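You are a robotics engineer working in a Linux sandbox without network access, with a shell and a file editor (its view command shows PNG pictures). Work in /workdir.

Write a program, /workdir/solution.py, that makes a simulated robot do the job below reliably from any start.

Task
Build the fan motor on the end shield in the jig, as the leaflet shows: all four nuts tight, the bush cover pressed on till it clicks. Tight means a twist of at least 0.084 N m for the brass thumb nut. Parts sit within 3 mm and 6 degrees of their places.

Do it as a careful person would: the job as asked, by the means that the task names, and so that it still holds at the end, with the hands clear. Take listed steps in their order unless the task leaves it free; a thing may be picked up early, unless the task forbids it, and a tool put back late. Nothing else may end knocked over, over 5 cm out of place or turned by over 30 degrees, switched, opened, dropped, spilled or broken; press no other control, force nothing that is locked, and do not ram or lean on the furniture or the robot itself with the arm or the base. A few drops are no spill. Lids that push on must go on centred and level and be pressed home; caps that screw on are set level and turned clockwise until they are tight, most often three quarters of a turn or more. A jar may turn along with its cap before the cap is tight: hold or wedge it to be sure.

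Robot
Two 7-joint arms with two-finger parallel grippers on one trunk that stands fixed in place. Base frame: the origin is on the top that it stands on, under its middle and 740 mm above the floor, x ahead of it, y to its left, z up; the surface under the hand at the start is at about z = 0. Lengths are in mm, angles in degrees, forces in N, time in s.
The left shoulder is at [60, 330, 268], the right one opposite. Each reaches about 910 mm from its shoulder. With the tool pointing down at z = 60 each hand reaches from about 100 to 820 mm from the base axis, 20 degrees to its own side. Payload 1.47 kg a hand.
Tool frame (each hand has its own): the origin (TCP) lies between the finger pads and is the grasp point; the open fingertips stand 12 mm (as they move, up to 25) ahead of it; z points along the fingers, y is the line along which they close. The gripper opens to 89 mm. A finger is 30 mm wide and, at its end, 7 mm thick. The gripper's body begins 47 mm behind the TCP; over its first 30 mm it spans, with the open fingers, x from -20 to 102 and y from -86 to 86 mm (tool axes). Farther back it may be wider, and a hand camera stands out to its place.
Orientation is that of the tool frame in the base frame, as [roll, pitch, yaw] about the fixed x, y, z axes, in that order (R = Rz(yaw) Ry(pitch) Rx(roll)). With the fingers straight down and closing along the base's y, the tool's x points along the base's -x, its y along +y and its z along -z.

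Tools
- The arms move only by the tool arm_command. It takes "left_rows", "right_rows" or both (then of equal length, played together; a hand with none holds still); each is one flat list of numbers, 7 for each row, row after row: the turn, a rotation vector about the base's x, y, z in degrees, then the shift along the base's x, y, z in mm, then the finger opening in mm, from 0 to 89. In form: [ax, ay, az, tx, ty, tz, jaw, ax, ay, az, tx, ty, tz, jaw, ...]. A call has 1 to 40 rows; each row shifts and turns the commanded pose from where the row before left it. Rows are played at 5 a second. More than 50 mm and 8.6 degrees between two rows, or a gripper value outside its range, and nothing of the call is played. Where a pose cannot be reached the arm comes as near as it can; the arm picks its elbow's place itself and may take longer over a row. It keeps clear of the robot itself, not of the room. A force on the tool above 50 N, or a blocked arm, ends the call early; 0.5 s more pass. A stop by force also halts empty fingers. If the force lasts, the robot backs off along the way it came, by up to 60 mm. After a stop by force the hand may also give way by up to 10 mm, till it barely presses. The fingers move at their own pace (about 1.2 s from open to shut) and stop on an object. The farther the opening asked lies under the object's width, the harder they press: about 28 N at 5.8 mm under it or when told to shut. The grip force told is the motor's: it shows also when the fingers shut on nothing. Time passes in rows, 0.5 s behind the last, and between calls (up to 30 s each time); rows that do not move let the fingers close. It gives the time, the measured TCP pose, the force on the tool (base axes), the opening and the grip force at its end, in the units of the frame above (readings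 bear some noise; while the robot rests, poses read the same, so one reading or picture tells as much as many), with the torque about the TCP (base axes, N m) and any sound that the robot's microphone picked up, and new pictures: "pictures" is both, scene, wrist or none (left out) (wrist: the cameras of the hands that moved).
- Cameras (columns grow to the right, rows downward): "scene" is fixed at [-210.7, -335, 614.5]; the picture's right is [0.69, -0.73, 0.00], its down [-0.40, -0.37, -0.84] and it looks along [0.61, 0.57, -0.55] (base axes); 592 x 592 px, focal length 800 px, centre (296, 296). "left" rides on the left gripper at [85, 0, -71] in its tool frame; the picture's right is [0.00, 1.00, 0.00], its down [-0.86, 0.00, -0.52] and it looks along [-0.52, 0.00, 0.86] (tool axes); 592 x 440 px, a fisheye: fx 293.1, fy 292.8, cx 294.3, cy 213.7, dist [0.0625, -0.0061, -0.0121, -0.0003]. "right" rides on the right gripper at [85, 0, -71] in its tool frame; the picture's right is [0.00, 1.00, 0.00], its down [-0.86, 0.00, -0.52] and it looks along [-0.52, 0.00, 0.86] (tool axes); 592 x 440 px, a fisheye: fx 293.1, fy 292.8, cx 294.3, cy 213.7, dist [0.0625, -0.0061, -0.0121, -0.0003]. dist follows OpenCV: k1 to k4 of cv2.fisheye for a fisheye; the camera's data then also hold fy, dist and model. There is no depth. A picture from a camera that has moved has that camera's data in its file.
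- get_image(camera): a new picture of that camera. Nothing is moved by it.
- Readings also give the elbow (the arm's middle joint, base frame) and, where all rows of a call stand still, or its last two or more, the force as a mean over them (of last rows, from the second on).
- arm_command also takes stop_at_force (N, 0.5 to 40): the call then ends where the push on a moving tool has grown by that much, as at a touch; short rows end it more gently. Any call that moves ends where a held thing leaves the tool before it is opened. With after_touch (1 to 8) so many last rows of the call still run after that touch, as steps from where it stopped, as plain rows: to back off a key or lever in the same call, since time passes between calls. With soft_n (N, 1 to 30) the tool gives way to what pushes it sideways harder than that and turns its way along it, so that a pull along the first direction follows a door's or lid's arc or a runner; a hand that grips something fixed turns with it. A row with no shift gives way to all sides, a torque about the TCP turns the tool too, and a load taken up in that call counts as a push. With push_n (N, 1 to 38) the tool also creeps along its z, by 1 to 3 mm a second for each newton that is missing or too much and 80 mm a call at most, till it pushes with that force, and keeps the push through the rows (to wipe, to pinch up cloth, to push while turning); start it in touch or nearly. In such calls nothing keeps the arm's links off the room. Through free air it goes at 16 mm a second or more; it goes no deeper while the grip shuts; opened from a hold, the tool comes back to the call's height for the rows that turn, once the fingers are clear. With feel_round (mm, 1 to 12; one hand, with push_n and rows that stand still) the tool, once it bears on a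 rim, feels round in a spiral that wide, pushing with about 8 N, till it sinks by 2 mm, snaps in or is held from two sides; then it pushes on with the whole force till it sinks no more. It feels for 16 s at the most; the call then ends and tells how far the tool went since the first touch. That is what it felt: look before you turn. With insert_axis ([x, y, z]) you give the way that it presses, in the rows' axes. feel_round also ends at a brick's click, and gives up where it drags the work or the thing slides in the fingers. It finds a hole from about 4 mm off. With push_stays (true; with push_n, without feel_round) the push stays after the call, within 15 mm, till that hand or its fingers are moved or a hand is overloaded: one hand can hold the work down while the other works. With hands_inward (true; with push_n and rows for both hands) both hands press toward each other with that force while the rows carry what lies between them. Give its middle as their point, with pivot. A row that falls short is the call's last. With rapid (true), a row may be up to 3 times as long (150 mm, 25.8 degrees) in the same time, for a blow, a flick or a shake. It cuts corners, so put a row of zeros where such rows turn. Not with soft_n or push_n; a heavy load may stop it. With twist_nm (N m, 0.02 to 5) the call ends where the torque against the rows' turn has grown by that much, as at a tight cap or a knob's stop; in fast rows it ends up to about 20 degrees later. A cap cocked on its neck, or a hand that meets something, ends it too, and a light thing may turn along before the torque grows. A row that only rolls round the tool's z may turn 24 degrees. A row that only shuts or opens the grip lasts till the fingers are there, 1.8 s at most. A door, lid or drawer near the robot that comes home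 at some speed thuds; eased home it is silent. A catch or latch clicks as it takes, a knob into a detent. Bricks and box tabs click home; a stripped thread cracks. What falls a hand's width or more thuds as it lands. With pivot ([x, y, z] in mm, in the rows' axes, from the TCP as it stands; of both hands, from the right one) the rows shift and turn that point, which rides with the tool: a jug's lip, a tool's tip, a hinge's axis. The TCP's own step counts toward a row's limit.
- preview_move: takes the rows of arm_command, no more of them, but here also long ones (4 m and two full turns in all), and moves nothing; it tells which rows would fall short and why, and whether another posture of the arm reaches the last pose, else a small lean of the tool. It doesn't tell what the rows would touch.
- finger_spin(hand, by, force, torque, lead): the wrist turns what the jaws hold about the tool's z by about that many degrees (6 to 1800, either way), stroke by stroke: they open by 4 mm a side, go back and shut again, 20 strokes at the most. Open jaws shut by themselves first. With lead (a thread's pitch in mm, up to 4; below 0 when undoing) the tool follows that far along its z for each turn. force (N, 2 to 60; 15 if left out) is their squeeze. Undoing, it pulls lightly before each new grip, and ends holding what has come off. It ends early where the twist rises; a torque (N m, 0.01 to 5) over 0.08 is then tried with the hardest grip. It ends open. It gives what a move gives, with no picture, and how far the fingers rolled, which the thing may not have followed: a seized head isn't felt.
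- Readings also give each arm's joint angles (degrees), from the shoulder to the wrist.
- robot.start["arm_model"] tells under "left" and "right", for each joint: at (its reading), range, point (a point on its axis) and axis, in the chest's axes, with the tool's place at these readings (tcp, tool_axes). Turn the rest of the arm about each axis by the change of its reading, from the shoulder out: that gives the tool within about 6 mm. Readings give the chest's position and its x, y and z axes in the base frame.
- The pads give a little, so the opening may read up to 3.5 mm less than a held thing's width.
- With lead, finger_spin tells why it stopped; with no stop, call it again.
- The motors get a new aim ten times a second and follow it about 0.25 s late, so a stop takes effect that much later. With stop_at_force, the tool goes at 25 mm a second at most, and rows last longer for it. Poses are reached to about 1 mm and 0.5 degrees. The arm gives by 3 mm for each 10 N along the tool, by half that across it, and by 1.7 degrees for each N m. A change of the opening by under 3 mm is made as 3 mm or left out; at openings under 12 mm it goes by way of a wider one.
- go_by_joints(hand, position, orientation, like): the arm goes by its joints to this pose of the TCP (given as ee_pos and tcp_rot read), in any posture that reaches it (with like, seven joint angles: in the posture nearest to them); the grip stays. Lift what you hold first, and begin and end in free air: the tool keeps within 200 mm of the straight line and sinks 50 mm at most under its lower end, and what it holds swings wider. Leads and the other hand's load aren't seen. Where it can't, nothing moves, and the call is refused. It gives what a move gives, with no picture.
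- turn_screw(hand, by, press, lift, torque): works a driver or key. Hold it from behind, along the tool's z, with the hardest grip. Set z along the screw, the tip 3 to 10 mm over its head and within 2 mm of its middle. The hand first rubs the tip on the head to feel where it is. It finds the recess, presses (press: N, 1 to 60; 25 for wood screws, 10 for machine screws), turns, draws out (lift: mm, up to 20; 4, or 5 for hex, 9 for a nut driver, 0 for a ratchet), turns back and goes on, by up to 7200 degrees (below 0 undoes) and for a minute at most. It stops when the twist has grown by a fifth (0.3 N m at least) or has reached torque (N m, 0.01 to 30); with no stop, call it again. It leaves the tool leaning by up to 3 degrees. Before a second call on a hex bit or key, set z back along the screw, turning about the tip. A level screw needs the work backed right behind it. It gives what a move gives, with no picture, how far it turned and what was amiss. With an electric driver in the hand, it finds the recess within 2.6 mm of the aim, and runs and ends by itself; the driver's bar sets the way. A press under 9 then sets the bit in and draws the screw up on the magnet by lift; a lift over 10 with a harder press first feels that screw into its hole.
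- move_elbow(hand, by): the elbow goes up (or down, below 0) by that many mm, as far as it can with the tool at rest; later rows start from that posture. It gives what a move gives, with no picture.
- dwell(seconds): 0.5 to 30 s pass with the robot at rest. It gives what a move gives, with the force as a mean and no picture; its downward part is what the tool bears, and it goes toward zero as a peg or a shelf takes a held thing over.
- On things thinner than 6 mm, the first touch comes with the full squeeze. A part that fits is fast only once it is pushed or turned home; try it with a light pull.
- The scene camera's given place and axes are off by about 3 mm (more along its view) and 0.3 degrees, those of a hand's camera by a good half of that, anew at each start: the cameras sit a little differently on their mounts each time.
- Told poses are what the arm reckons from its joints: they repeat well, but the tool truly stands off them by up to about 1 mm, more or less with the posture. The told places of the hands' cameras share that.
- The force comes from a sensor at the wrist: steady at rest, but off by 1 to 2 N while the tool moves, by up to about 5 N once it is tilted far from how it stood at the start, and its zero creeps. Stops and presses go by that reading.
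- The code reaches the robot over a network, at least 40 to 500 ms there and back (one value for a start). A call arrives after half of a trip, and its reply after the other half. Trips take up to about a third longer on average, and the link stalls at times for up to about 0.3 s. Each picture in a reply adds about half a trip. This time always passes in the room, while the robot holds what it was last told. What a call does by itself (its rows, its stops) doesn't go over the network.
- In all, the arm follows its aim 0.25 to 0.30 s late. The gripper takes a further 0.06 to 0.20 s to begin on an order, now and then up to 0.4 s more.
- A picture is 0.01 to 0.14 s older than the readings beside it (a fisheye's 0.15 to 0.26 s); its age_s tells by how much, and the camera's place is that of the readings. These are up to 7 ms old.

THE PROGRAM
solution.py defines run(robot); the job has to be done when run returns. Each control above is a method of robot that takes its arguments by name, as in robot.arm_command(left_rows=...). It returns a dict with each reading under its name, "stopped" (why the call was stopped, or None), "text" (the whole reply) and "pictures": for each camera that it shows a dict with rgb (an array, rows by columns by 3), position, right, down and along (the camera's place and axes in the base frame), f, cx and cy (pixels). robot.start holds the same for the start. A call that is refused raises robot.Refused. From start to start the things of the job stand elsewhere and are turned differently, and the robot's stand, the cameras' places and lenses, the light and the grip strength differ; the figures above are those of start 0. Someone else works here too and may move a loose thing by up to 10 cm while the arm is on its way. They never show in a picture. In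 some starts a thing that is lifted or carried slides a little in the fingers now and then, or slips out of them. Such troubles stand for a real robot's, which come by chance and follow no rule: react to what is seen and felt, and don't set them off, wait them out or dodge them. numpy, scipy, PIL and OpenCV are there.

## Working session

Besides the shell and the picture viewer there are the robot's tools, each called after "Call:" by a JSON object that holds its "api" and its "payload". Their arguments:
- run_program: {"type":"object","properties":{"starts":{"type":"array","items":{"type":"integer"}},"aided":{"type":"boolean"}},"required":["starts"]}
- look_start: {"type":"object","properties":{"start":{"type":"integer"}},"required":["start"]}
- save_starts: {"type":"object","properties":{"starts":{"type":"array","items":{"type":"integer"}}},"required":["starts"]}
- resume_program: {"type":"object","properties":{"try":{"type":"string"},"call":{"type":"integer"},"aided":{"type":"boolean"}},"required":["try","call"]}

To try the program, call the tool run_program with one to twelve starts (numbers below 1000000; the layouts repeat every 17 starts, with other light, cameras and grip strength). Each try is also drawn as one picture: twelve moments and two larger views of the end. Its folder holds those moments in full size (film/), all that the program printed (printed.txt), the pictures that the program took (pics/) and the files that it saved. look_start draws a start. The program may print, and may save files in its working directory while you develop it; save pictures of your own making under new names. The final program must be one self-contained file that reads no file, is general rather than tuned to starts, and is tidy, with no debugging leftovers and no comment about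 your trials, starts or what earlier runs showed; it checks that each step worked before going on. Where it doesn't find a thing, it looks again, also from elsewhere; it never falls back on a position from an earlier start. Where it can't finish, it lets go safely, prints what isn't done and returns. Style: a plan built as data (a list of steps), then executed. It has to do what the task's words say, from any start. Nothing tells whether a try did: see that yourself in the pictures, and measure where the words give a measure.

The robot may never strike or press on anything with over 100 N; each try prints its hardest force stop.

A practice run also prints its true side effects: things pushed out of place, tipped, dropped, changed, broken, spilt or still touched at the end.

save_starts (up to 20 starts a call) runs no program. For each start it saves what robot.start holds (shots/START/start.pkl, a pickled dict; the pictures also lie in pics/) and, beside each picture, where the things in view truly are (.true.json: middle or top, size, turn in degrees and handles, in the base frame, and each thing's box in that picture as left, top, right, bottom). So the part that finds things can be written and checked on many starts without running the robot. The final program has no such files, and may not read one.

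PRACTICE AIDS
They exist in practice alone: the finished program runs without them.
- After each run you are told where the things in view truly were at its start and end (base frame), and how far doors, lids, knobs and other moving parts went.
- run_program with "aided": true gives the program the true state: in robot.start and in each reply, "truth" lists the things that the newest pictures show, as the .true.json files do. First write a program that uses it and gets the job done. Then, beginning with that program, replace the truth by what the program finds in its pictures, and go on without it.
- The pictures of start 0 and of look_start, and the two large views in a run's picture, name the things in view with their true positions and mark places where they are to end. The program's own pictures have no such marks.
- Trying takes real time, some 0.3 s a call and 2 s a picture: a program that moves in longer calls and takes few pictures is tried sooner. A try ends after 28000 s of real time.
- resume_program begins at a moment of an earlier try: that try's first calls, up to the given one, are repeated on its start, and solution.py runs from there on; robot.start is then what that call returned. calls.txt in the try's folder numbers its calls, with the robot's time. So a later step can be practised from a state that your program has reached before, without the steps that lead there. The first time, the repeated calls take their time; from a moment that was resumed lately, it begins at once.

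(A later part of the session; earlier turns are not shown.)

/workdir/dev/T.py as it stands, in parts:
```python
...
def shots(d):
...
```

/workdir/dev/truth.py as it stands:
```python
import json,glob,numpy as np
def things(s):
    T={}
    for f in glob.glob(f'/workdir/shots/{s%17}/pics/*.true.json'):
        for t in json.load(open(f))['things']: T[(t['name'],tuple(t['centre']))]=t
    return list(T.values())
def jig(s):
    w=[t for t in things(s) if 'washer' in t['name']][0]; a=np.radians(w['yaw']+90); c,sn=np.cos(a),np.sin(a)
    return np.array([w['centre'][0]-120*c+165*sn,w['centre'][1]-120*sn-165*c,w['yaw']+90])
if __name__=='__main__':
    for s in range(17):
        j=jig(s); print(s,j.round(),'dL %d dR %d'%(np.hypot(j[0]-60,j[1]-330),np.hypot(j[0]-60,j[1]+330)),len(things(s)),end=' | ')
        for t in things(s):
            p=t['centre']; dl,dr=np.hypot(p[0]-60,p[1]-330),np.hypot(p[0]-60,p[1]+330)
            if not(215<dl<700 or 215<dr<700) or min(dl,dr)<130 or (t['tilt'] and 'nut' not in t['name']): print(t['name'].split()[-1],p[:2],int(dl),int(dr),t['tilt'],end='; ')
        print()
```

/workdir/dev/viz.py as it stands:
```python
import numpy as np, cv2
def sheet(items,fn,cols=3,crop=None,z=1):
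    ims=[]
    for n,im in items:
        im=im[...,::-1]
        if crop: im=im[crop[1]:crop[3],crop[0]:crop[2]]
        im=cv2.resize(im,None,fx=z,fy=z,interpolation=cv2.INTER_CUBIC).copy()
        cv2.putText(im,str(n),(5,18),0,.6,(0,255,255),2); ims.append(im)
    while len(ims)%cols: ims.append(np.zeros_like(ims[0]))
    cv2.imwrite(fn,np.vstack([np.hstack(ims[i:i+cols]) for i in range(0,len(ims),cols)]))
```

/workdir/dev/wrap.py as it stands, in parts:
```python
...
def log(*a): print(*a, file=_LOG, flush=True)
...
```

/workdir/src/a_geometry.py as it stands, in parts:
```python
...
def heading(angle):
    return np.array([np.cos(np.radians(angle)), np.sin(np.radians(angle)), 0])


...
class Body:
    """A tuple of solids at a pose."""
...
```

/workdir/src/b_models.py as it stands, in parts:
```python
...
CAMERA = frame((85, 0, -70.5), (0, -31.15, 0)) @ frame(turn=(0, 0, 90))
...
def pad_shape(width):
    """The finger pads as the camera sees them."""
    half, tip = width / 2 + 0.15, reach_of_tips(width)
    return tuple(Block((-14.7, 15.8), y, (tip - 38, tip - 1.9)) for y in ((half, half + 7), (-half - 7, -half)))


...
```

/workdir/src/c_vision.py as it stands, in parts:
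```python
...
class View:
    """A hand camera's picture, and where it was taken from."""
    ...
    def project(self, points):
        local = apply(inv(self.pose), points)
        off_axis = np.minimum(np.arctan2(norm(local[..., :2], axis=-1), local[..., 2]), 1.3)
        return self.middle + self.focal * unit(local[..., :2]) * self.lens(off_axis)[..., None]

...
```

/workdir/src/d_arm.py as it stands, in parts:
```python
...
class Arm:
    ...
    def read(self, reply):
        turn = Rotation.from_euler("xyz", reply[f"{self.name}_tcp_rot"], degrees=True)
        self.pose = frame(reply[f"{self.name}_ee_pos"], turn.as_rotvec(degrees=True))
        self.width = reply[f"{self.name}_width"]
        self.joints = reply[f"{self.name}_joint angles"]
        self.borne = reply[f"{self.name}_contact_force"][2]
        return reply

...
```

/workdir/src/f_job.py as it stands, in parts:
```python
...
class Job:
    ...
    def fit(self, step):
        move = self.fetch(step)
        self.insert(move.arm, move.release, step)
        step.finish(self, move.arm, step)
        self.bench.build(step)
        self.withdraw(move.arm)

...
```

View /workdir/dev/a.png

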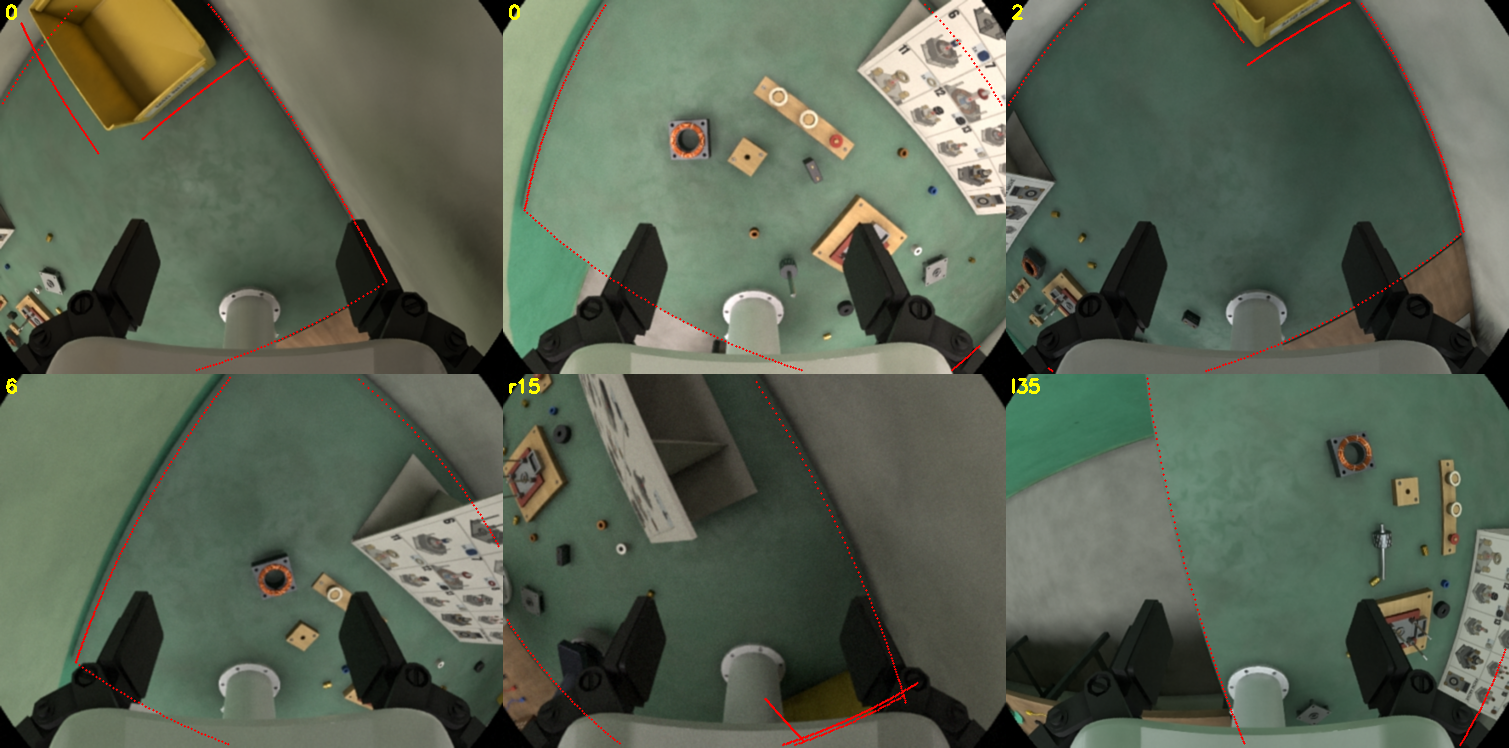

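```bash
cd /workdir; grep -v preview runs/014_start2/log.txt | sed -n 63,200p | grep -v "^  \. " | cut -c1-230; echo ------; grep -v preview runs/014_start6/log.txt | awk '/STEP 0/,/STEP 2/' | cut -c1-190 | grep -v " 1r j[0-9]* \[.*q3 -*[0-9]*$" | cut -c1-170 | head -75
```

```text
   fit capacitor share 0.68 [-0. -0.  0.] turn 0.0
 INSPECT capacitor@[ 212.8 -105.1    7.5] ax[0.9, -0.45, 0.0] yaw-26 -> capacitor@[ 214.7 -105.     7.5] ax[-0.9, 0.44, 0.0] yaw154 TRUE [216.0, -106.0, 8.0] yaw 64.0 tilt 90 z [0.0, 15.0]
 TAKE l SHIFT capacitor@[ 214.7 -105.     7.5] ax[-0.9, 0.44, 0.0] yaw154 [-70. 462.  27. -45.  -0.] > [-76. 480.  27.   2.   0.]
 RECOVER <run_path>.Trouble: the fingers did not close on the capacitor
STEP 0 capacitor call 255 t 264 real 346
   fit capacitor share 0.38 [-0.  0.  0.] turn 0.0
 INSPECT capacitor@[ 214.7 -105.     7.5] ax[-0.9, 0.44, 0.0] yaw154 -> capacitor@[ 216.7 -113.8   13.2] ax[0.0, 0.0, 1.0] yaw155 TRUE [214.0, -105.0, 8.0] yaw 64.0 tilt 90 z [0.0, 15.0]
 TAKE l use capacitor@[ 216.7 -113.8   13.2] ax[0.0, 0.0, 1.0] yaw155 [-71. 471.  40. -45.  -0.] > [-43. 389.  64. -47.   0.]
 RECOVER <run_path>.Trouble: the fingers did not close on the capacitor
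STEP 0 capacitor call 274 t 304 real 373
   fit capacitor share 0.24 [ 0. -0.  0.] turn 0.0
 RECOVER <run_path>.Trouble: the capacitor is not where it was
END t 326 real 387
------
STEP 0 capacitor call 18 t 44 real 67
  . 24 69s r 24r j48 [59.5 87.5 81.9] F [0.3 0.1 0.3] w 47.5 0.1 q3 49
  . 25 70s r 2r j48 picture=wrist [60.6 87.9 81.9] F [0.2 0.2 0.3] w 47.5 0.1 q3 49
   fit capacitor share 0.83 [-0.  0.  0.] turn 0.0
 INSPECT capacitor@[60.3 87.4 13.2] ax[0.0, 0.0, 1.0] yaw47 -> capacitor@[56.3 87.8 13.2] ax[0.0, 0.0, 1.0] yaw47 TRUE [58.0, 89.0, 16.0] yaw 138.0 tilt 0 z [0.0, 31.0]
  . 26 77s r 24r j48 [ 188.8 -555.1  339.6] F [ 0.  -0.4  0.3] w 47.5 0.0 q3 -19
 TAKE r use capacitor@[56.3 87.8 13.2] ax[0.0, 0.0, 1.0] yaw47 [ 91. 418.  39. -43.   0.] > [ 65. 435.  63. -65.   0.]
  . 31 85s r 24r j48 [57.2 88.1 82.2] F [0.3 0.  0.3] w 47.5 0.1 q3 50
  . 32 88s r 11r j48 stop_at=5 [56.  87.6 39.1] F [0.1 0.1 0.3] w 47.5 0.1 q3 44
  . 37 94s r 6r j0 [56.2 87.2 81.1] F [ 0.2  0.1 -0.3] w 36.1 28.1 q3 50
  . 38 97s r 8r j0 [219.6  61.8 154.8] F [0.2 0.2 0.1] w 36.1 27.9 q3 41
  . 39 98s r 2r j0 picture=wrist [219.   62.1 154.9] F [0.1 0.3 0.1] w 36.1 28.3 q3 41
   fit capacitor share 0.70 [-1.1  1.  -1.7] turn 2.6
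 LOAD shift [-1.1 -1.   1.7] lean 2.6 capacitor@[218.3  63.  127.4] ax[0.04, 0.0, 1.0] yaw180 TRUE [222.0, 62.0, 132.0] yaw 90.0 tilt 0 z [116.0, 147.0]
   fit 16 share 0.73 [-3.   2.7 -1.5] turn 0.1
  . 41 104s r 16r j0 stop_at=4 [242.9  63.5  77.8] F [0.1 0.5 0.1] w 36.1 28.3 q3 39
  . 44 108s r 12r j0 stop_at=4 [244.   64.1  72.7] F [0.  0.1 0.6] w 36.1 27.9 q3 38 TOUCH
  . 45 112s r 3r j0 push_n=8 feel_ro=2.5 [241.7  64.9  63. ] F [0.  0.3 0.9] w 36.1 28.1 q3 37 the right tool went since the first touch: [-2.4, 0.1, -9.5] stopped in row
 INSERTED height 0.0 off [-1.7  0.7 -0.2]
  . 47 117s r 10r j42 [241.7  65.2 139.2] F [0.  0.2 0.1] w 42.0 0.1 q3 40
  . 48 118s r 2r j42 picture=wrist [241.6  65.2 138.9] F [-0.1  0.1  0.2] w 42.0 0.0 q3 40
 AFTER capacitor [243.7  65.1  22.5] TRUE [246.0, 65.0, 40.0] yaw 90.0 tilt 0 z [24.0, 55.0]
STEP 1 bush call 48 t 118 real 135
  . 49 123s r 21r j42 [ 189.3 -555.6  340.5] F [0.2 0.5 0.2] w 42.0 0.0 q3 -20
  . 55 133s r 28r j27 [244.5 179.6  67.9] F [-0.2  0.   0. ] w 26.8 0.0 q3 24
  . 56 134s r 2r j27 picture=wrist [245.  179.3  68.1] F [-0.1  0.1  0.4] w 26.8 0.0 q3 24
   fit bush share 0.62 [-0.  0.  0.] turn 0.0
 INSPECT bush@[244.9 179.6   6.4] ax[0.0, 0.0, 1.0] yaw-0 -> bush@[245.1 179.4   6.4] ax[0.0, 0.0, 1.0] yaw-0 TRUE [246.0, 181.0, 7.0] yaw 135.0 tilt 0 z [0.0, 13.0]
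 TAKE r use bush@[245.1 179.4   6.4] ax[0.0, 0.0, 1.0] yaw-0 [ 70. 542.  31.   5.  -0.] > [ 71. 418.  55.  19.   0.]
  . 61 137s r 2r j27 [244.7 179.4  67.8] F [ 0.  -0.1  0.3] w 26.8 0.0 q3 21
  . 62 140s r 10r j27 stop_at=5 [245.1 179.4  31.6] F [0.1 0.2 0.4] w 26.8 0.2 q3 20
  . 64 143s r 5r j0 [245.3 179.5  68. ] F [0.5 0.5 0.2] w 16.1 28.2 q3 22
  . 65 145s r 6r j0 [197.5  46.7 144.5] F [0.2 0.6 0.3] w 16.1 28.4 q3 26
  . 66 147s r 2r j0 picture=wrist [197.6  47.2 144.5] F [0.1 0.5 0.4] w 16.1 28.1 q3 26
   fit bush share 0.43 [-0.1  0.5 -0.2] turn 0.0
 LOAD shift [ 0.5 -0.1  0.2] lean -0.0 bush@[197.5  47.8 119.1] ax[-0.0, -0.01, 1.0] yaw-0 TRUE [197.0, 49.0, 119.0] yaw 150.0 tilt 0 z [113.0, 126.0]
   fit 17 share 0.74 [ 1.1 -3.4 -0.4] turn 0.0
  . 68 152s r 17r j0 stop_at=4 [198.4  61.1  63.6] F [-0.1  0.2  0.1] w 16.1 27.9 q3 27
  . 72 157s r 8r j0 stop_at=4 [199.3  61.8  58.8] F [0.5 0.3 0.6] w 16.1 28.0 q3 26 TOUCH
  . 73 175s r 3r j0 push_n=8 feel_ro=2.5 [199.   63.3  54.4] F [ 0.2 -5.8  7.3] w 16.1 28.3 q3 27 the right tool went since the first touch: [-0.5, 1.2, -4.3]
  . 74 176s r 2r j0 stop_at=4 [198.9  63.5  54.4] F [ 0.6 -2.6  1.6] w 16.1 27.7 q3 27 TOUCH
 INSERTED height 0.0 off [ 0.1  2.  -0.4]
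  . 75 178s r 8r j0 push_n=15 [199.   63.6  54.4] F [ -1.  -10.8  15.4] w 16.1 27.7 q3 27
  . 76 180s r 2r j0 [199.   63.5  54.4] F [ 0.5 -6.5  6.1] w 16.1 27.8 q3 27
 RECOVER <run_path>.Trouble: the bush does not go home
  . 77 183s r 12r j0 [198.4  65.3 143.6] F [-0.1  0.3 -1. ] w 16.1 27.9 q3 29
  . 80 185s r 5r j0 [210.8 -48.1  62.1] F [-0.3  0.  -1.2] w 16.1 27.6 q3 27
  . 81 186s r 2r j0 picture=wrist [211.  -48.   61.7] F [-0.1  0.1 -0.9] w 16.1 27.5 q3 27
   fit bush share 0.41 [-1.4 -0.7  0.3] turn 0.1
 LOAD shift [-1.3 -0.9 -0.3] lean -0.2 bush@[209.8 -48.4  36.6] ax[-0.0, 0.0, 1.0] yaw-28 TRUE [211.0, -47.0, 38.0] yaw 122.0 tilt 2 z [31.0, 45.0]
  . 82 189s r 6r j0 stop_at=4 [210.3 -47.3  36.5] F [ 0.2  0.  -0.9] w 16.1 28.4 q3 28
  . 83 191s r 12r j0 stop_at=2 [211.2 -46.7  34.6] F [ 0.  -0.2 -1. ] w 16.1 27.4 q3 28 TOUCH
  . 85 194s r 6r j27 [211.  -47.7  79.7] F [0.2 0.1 0.4] w 26.8 0.0 q3 26
STEP 1 bush call 85 t 194 real 236
  . 86 199s r 17r j27 [ 190.9 -554.5  340.1] F [ 0.1 -0.3  0.6] w 26.8 0.0 q3 -18
  . 91 205s r 17r j27 [209.5 -47.   67.5] F [ 0.2 -0.1  0.7] w 26.8 0.1 q3 27
  . 92 206s r 2r j27 picture=wrist [210.2 -47.6  67.6] F [0.2 0.  0.6] w 26.8 0.0 q3 27
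   fit bush share 0.23 [-0.2  0.1  0. ] turn 0.0
 RECOVER <run_path>.Trouble: the bush is not where it was
STEP 1 bush call 92 t 206 real 246
  . 93 211s r 17r j27 [ 189.  -555.6  340. ] F [-0.1  0.2  0.5] w 26.8 0.0 q3 -18
  . 123 229s l 27r j27 [-56.  264.8  62.7] F [-1.4  1.4  0.5] w 26.8 0.1 q3 64
  . 124 230s l 2r j27 picture=wrist [-56.1 264.6  62.8] F [-1.3  1.3  0.4] w 26.8 0.1 q3 64
   fit bush share 0.47 [-0.1 -0.   0. ] turn 0.0
 INSPECT bush@[-34.8 284.6   6.4] ax[0.0, 0.0, 1.0] yaw0 -> bush@[-37.9 286.7   6.4] ax[0.0, 0.0, 1.0] yaw0 TRUE [-37.0, 288.0, 7.0] yaw -179.0 tilt 0 z [0.0, 13.0]
  . 125 239s l 28r j27 [244.6 512.7 340.6] F [-0.5  0.2  0.2] w 26.8 0.1 q3 -29
  . 126 241s l go_by_joints [243.6 513.8 339.6] F [-0.4  0.   0.5] w 26.8 0.0 q3 -1
 TAKE l SHIFT bush@[-37.9 286.7   6.4] ax[0.0, 0.0, 1.0] yaw0 [-156.  117.   31.    6.  -30.] > [ 76. 280.  31. -88. -30.]
  . 167 263s l 31r j27 [-63.  272.7  64.3] F [-1.   1.2  0.3] w 26.8 0.1 q3 56
  . 168 266s l 10r j27 stop_at=5 [-47.4 281.1  30.5] F [-1.   1.1  0.2] w 26.8 0.0 q3 50
  . 173 273s l 5r j0 [-63.3 271.8  64.5] F [-0.9  1.1  0.1] w 16.1 27.5 q3 46
  . 174 275s l 32r j0 [-63.6 272.7 109.6] F [-0.7  0.3  0.2] w 16.1 27.9 q3 32 left hand out of reach, approached as far as the arm can: row 5 (row 5: the arm would meet 
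  . 175 276s l 28r j0 [-63.7 272.6 109.7] F [-0.6  0.3  0.1] w 16.1 28.0 q3 32 left hand out of reach, approached as far as the arm can: row 1 (row 1: the arm would meet 
  . 176 283s l 27r j0 [127.1 601.8  61.5] F [-0.8  0.1  1.4] w 16.1 28.3 q3 -82
  . 177 284s l 2r j0 picture=wrist [128.  601.5  61.5] F [-0.5 -0.1  1.1] w 16.1 28.3 q3 -82
```

```bash
cd /workdir; cat > dev/lg.sh <<'EOF'
#!/bin/bash
# lg.sh run start from to [brief]
f=$(ls -d /workdir/runs/$1_start$2)/log.txt
awk -v a=$3 -v b=$4 '/^STEP/{s=$2} s>=a&&s<=b' $f | grep -v "preview" | { [ -n "$5" ] && grep -E -v "^  \. " || grep -E -v "^  \. .*q3 -?[0-9]+$|^   fit .* \[ *-?0\. +-?0\. +-?0\.\] turn 0.0" ; } | sed 's/the [a-z]* tool went since the first touch//; s/stopped in row [0-9]* ([a-z]* hand)//; s/; the commanded pose is now the measured one//; s/it sank and bears again, or is held from two sides/SANK/; s/ax\[-\?0.0, -\?0.0, 1.0\]/up/g; s/<run_path>.Trouble: //' | cut -c1-${W:-185}
EOF
chmod +x dev/lg.sh; dev/lg.sh 014 6 1 8 | sed -n '22,200p' | grep -v "TAKE\|INSPECT" | head -90
```

```text
  . 174 275s l 32r j0 [-63.6 272.7 109.6] F [-0.7  0.3  0.2] w 16.1 27.9 q3 32 left hand out of reach, approached as far as the arm can: row 5 (row 5: the arm would meet the robot's bod
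  . 175 276s l 28r j0 [-63.7 272.6 109.7] F [-0.6  0.3  0.1] w 16.1 28.0 q3 32 left hand out of reach, approached as far as the arm can: row 1 (row 1: the arm would meet the robot's bod
   fit bush share 0.62 [-0.5  0.4  0.1] turn 0.3
 LOAD shift [-0.6 -0.3  0.2] lean -29.7 bush@[117.7 603.9  37.5] up yaw-102 TRUE [116.0, 604.0, 37.0] yaw -41.0 tilt 0 z [31.0, 44.0]
  . 179 289s l 12r j0 stop_at=2 [128.5 602.   30.5] F [-0.6  0.1  1.5] w 16.1 28.0 q3 -88 TOUCH
   fit bush share 0.55 [0.  0.3 0.3] turn 0.4
 LOAD shift [-0.3 -0.  -0.3] lean 0.4 bush@[199.8  81.7 119.9] ax[0.0, -0.01, 1.0] yaw-180 TRUE [200.0, 82.0, 119.0] yaw -146.0 tilt 0 z [113.0, 126.0]
   fit 17 share 0.38 [1.  1.1 1.2] turn 0.3
 INSERTED height -3.4 off [-0.2 -0.1 -3.6]
 AFTER bush [199.9  62.9  24.2] TRUE [201.0, 63.0, 27.0] yaw -146.0 tilt 0 z [20.0, 33.0]
STEP 2 felt ring call 213 t 346 real 396
   fit felt ring share 0.56 [-0.6  0.2 -1.1] turn 0.7
 LOAD shift [-0.2  0.6  1.1] lean -0.7 felt ring@[199.8  87.4 116.8] ax[-0.01, 0.01, 1.0] yaw180 TRUE [200.0, 88.0, 116.0] yaw 149.0 tilt 5 z [112.0, 121.0]
   fit 18 share 0.39 [ 0.1 -0.1  0.2] turn 0.0
 INSERTED height -3.5 off [-0.2 -0.1 -3.7]
 AFTER felt ring [200.   62.8  28.5] TRUE [200.0, 64.0, 23.0] yaw 149.0 tilt 0 z [20.0, 26.0]
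STEP 3 stator call 245 t 392 real 432
   fit stator share 0.57 [-1.3  0.1 -0.9] turn 1.3
 LOAD shift [-1.3 -0.1  0.9] lean -1.3 stator@[160.5  63.5 133.8] ax[-0.02, -0.0, 1.0] yaw-90 TRUE [161.0, 64.0, 135.0] yaw -90.0 tilt 0 z [114.0, 155.0]
   fit 19 share 0.39 [1.1 0.4 0.2] turn 0.0
 INSERTED height -2.9 off [ 0.2 -0.5 -2.9]
 AFTER stator [201.1  63.2  31.7] TRUE [200.0, 63.0, 41.0] yaw -92.0 tilt 0 z [20.0, 61.0]
STEP 4 rotor call 272 t 440 real 469
   fit rotor share 0.72 [-0.2  0.   0.9] turn 0.8
 LOAD shift [ 0.   0.2 -0.9] lean -0.8 rotor@[201.5  77.3 164.5] ax[-0.01, 0.02, 1.0] yaw180 TRUE [201.0, 78.0, 164.0] yaw -23.0 tilt 0 z [114.0, 213.0]
   fit 25 share 0.44 [-0.9 -0.9 -0.3] turn 0.0
 INSERTED height -2.5 off [ 0.  -0.2 -2.8]
 AFTER rotor [200.3  62.3  25.9] TRUE [200.0, 63.0, 72.0] yaw -24.0 tilt 0 z [22.0, 121.0]
STEP 5 spacer call 303 t 500 real 515
   fit spacer share 0.44 [-0.4 -0.7 -0.2] turn 0.2
 LOAD shift [-0.7 -0.4  0.2] lean -0.2 spacer@[199.4  44.9 149.8] up yaw-1 TRUE [200.0, 46.0, 150.0] yaw -56.0 tilt 0 z [144.0, 156.0]
   fit 27 share 0.44 [-1.1 -0.4 -1.1] turn 0.3
   fit 1 share 0.58 [0.2 2.  0. ] turn 0.0
 INSERTED height 2.4 off [-0.2  0.4  2.2]
 AFTER spacer [199.2  61.9  63.3] TRUE [201.0, 63.0, 66.0] yaw -51.0 tilt 0 z [60.0, 72.0]
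STEP 6 washer call 334 t 564 real 568
   fit washer share 0.44 [-0.1  0.7 -0.4] turn 0.8
 LOAD shift [-0.7  0.1  0.4] lean -0.8 washer@[198.3  83.6 144.3] ax[0.0, 0.02, 1.0] yaw-180 TRUE [198.0, 84.0, 145.0] yaw -165.0 tilt 0 z [143.0, 146.0]
   fit 28 share 0.38 [1.  0.8 0.8] turn 0.3
   fit 1 share 0.64 [ 0.1 -2.7  0. ] turn 0.0
  . 361 601s l 38r j0 stop_at=4 [199.8  60.  144.9] F [-0.8  0.1  1.1] w 20.5 27.6 q3 21 TOUCH
  . 362 621s l 3r j0 push_n=8 feel_ro=2.5 [200.1  60.7  95.3] F [-1.4 -0.8  8.2] w 20.5 27.6 q3 23 : [-0.5, 1.0, -0.5]
 INSERTED height -3.1 off [-0.  -1.7 -5.2]
 AFTER washer [200.2  62.7  76.1] TRUE [201.0, 62.0, 74.0] yaw -166.0 tilt 0 z [72.0, 75.0]
STEP 7 front shield call 366 t 628 real 697
   fit front shield share 0.72 [ 0.   0.3 -0.3] turn 0.3
 LOAD shift [-0.3 -0.   0.3] lean -0.3 front shield@[200.6 103.  156.9] ax[0.01, -0.0, 1.0] yaw180 TRUE [200.0, 104.0, 158.0] yaw 180.0 tilt 0 z [145.0, 170.0]
   fit 29 share 0.43 [-0.1  0.1  0.1] turn 0.0
   fit 1 share 0.46 [ 0.3 -3.1  0. ] turn 0.0
 INSERTED height -2.8 off [-0.8 -0.3 -2.9]
 AFTER front shield [200.1  62.8  63.2] TRUE [200.0, 63.0, 71.0] yaw 180.0 tilt 0 z [59.0, 84.0]
STEP 8 nut call 396 t 686 real 755
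   fit nut share 0.78 [0. 0. 0.] turn 0.1
 OPEN_END False true False
   fit nut share 0.44 [-0.  -0.3 -0.4] turn 0.1
 LOAD shift [-0.5 -0.1 -0. ] lean 89.9 nut@[ 467. -162.   40.] ax[-0.14, 0.35, 0.93] yaw112 TRUE [467.0, -162.0, 42.0] yaw -87.0 tilt 23 z [31.0, 53.0]
  . 421 735s r 12r j0 stop_at=2 [ 471.7 -176.3   26.2] F [0.2 0.3 0.5] w 12.3 27.6 q3 22 TOUCH
   fit nut share 0.43 [-0. -0.  0.] turn 0.1
 OPEN_END False true False
   fit nut share 0.52 [-0.7 -0.6 -1.4] turn 0.1
 LOAD shift [-1.6 -0.6 -0.2] lean 89.9 nut@[ 505.  -147.4   38.2] ax[0.05, 0.37, 0.93] yaw82 TRUE [505.0, -148.0, 42.0] yaw -13.0 tilt 68 z [32.0, 53.0]
 OPEN_END False true True
   fit nut share 0.80 [0. 0. 0.] turn 0.1
 OPEN_END False true False
  . 497 858s r 30r j0 [157.4 185.7 105.8] F [0.2 0.6 0.2] w 12.3 28.0 q3 56 right hand out of reach, approached as far as the arm can: row 2 (row 2: the arm would meet the other arm; sh
  . 498 859s r 28r j0 [157.4 185.5 105.4] F [0.2 0.6 0.2] w 12.3 28.1 q3 56 right hand out of reach, approached as far as the arm can: row 1 (row 1: the arm would meet the other arm; sh
  . 499 860s r 28r j0 [157.4 185.5 105.4] F [0.1 0.6 0.3] w 12.3 27.5 q3 56 right hand out of reach, approached as far as the arm can: row 1 (row 1: the arm would meet the other arm; sh
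  . 500 862s r 27r j0 [157.4 185.5 105.5] F [0.3 0.5 0.2] w 12.3 28.5 q3 56 right hand out of reach, approached as far as the arm can: row 1 (row 1: the arm would meet the other arm; sh
  . 501 862s r 27r j0 [157.4 185.5 105.4] F [0.2 0.5 0.3] w 12.3 27.9 q3 56 right hand out of reach, approached as far as the arm can: row 1 (row 1: the arm would meet the other arm; sh
  . 502 864s r 27r j0 [157.4 185.5 105.4] F [0.2 0.5 0.2] w 12.3 28.0 q3 56 right hand out of reach, approached as far as the arm can: row 1 (row 1: the arm would meet the other arm; sh
  . 503 865s r 27r j0 [157.4 185.5 105.4] F [0.1 0.6 0.3] w 12.3 27.7 q3 56 right hand out of reach, approached as far as the arm can: row 1 (row 1: the arm would meet the other arm; sh
  . 504 866s r 27r j0 [157.4 185.5 105.4] F [0.2 0.7 0.3] w 12.3 27.6 q3 56 right hand out of reach, approached as far as the arm can: row 1 (row 1: the arm would meet the other arm; sh
 RECOVER the right arm does not get there
   fit nut share 0.49 [-0.   0.2 -0.1] turn 0.1
 LOAD shift [ 0.1 -0.2  0.1] lean 89.9 nut@[174.6 183.4  37.1] ax[0.84, 0.54, 0.0] yaw100 TRUE [176.0, 184.0, 37.0] yaw 123.0 tilt 90 z [29.0, 45.0]
  . 511 876s r 12r j0 stop_at=2 [184.1 189.   26.8] F [0.  0.3 0.7] w 12.3 27.9 q3 57 TOUCH
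STEP 8 nut call 513 t 879 real 918
   fit nut share 0.74 [0. 0. 0.] turn 0.1
 OPEN_END False true False
   fit nut share 0.52 [ 0.3  0.4 -0.2] turn 0.2
 LOAD shift [-0.2 -0.5  0. ] lean 89.8 nut@[ 489.5 -226.    40.6] ax[0.26, -0.27, 0.93] yaw-46 TRUE [490.0, -227.0, 43.0] yaw 132.0 tilt 21 z [33.0, 53.0]
  . 538 931s r 12r j0 stop_at=2 [ 478.3 -216.4   25.7] F [1.  1.8 1. ] w 12.8 28.0 q3 29 TOUCH
   fit nut share 0.44 [-0.  0.  0.] turn 0.1
 OPEN_END False true False
   fit nut share 0.58 [-1.1 -0.5 -1.4] turn 0.1
 LOAD shift [-1.6 -0.9 -0.2] lean 89.9 nut@[ 526.  -211.4   38.8] ax[0.1, 0.36, 0.93] yaw74 TRUE [527.0, -212.0, 43.0] yaw 174.0 tilt 68 z [32.0, 54.0]
   fit nut share 0.36 [-0.6 -0.3  0. ] turn 0.0
   fit nut share 0.38 [-0.1  1.2 -0.4] turn 0.1
 LOAD shift [ 1.2 -0.1  0.4] lean 0.1 nut@[176.9  24.9 152.9] up yaw-0 TRUE [177.0, 24.0, 151.0] yaw -180.0 tilt 90 z [142.0, 160.0]
   fit 39 share 0.54 [-1.1 -0.8 -0.6] turn 0.2
```

```bash
cd /workdir; grep -v preview runs/014_start2/log.txt | grep -A12 "TAKE l SHIFT" | cut -c1-140 | grep -E "j0|j4[0-9].*stop"; cat > dev/t10.py <<'EOF'
exec(open('/workdir/dev/T.py').read())
def crop(v,p,r=40,size=220):
    c=v.project(np.array(p,float)); k=size/(2*r); A=np.array([[k,0,-k*(c[0]-r)],[0,k,-k*(c[1]-r)]])
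    return (255*(np.clip(cv2.warpAffine(v.rgb,A,(size,size),flags=cv2.INTER_CUBIC),0,255)/255.)**.7).astype(np.uint8)
ims=[]
S=shots('runs/014_start6')
for m in S:
    if m['tag'] in('fetch','take') and m['state']['step']==8:
        ts=[t for t in m['truth'] if 'nut' in t['name']]; t=min(ts,key=lambda t:norm(t['centre'][:2]-m['tool'][:2,3]))
        if t['tilt']<45 or m['tag']=='take': ims.append((f"{m['n']} {m['tag'][0]} t{t['tilt']} {'open' if heading(t['yaw'])@m['tool'][:3,0]>0 else 'shut'}",crop(m['view'],t['centre'],32)))
ims=ims[:12]
for m in shots('runs/014_start2'):
    ts=[t for t in m['truth'] or [] if 'capac' in t['name']]
    if ts and m['tag']=='fetch': ims.append((m['n'],crop(m['view'],ts[0]['centre'],55)))
sheet(ims[:18],'dev/a.png',6)
for s in (0,2,6,15):
  S=shots(f'runs/014_start{s}')
  for h in ('left','right'):
    vs=[View(m['cam'],m['tool'],m['w'],CAMERA) for m in S if m['hand']==h and m['w']>85]
    print(s,h,[(lambda r:((-(inv(v.tool)@r[0].pose)[:3,3]).round(1).tolist(),round(float(r[1]),2)))(v.fit(Body(pad_shape(v.width),v.tool),(1.5,1.5,1.5,0,0,0),axes=v.tool)) for v in vs[:3]])
EOF
python3 dev/t10.py
```

```text
  . 253 261s l 1r j0 [ 214.3 -105.3   27.7] F [ 0.7 -0.3  0.3] w 30.7 27.9 q3 24
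0 left [([-0.3, -0.9, 0.8], 0.44), ([-0.3, -0.8, 1.9], 0.45), ([-0.3, -0.9, 1.9], 0.44)]
0 right [([-1.9, 1.4, -0.2], 0.44), ([-1.9, 1.4, 1.0], 0.42), ([-1.9, 1.4, 1.0], 0.4)]
2 left [([-1.1, 1.2, -0.8], 0.42), ([-1.1, 1.2, -0.8], 0.42), ([-1.1, 1.2, -0.8], 0.42)]
2 right [([-0.7, 1.1, 1.2], 0.45), ([-0.7, 1.1, 1.2], 0.46), ([-0.7, 1.1, 1.2], 0.43)]
6 left [([-2.3, -0.3, 0.1], 0.4), ([-2.3, -0.3, 0.2], 0.42), ([-2.3, -0.3, 0.2], 0.4)]
6 right [([1.0, 0.6, -1.7], 0.37), ([0.0, 0.1, -1.2], 0.33), ([1.0, 0.6, -2.1], 0.3)]
15 left [([1.5, 1.7, -0.0], 0.44), ([1.5, 1.7, -0.0], 0.43), ([1.5, 1.7, 0.0], 0.43)]
15 right [([-1.9, -0.9, 0.8], 0.42), ([-1.9, -0.9, 0.9], 0.41)]
```

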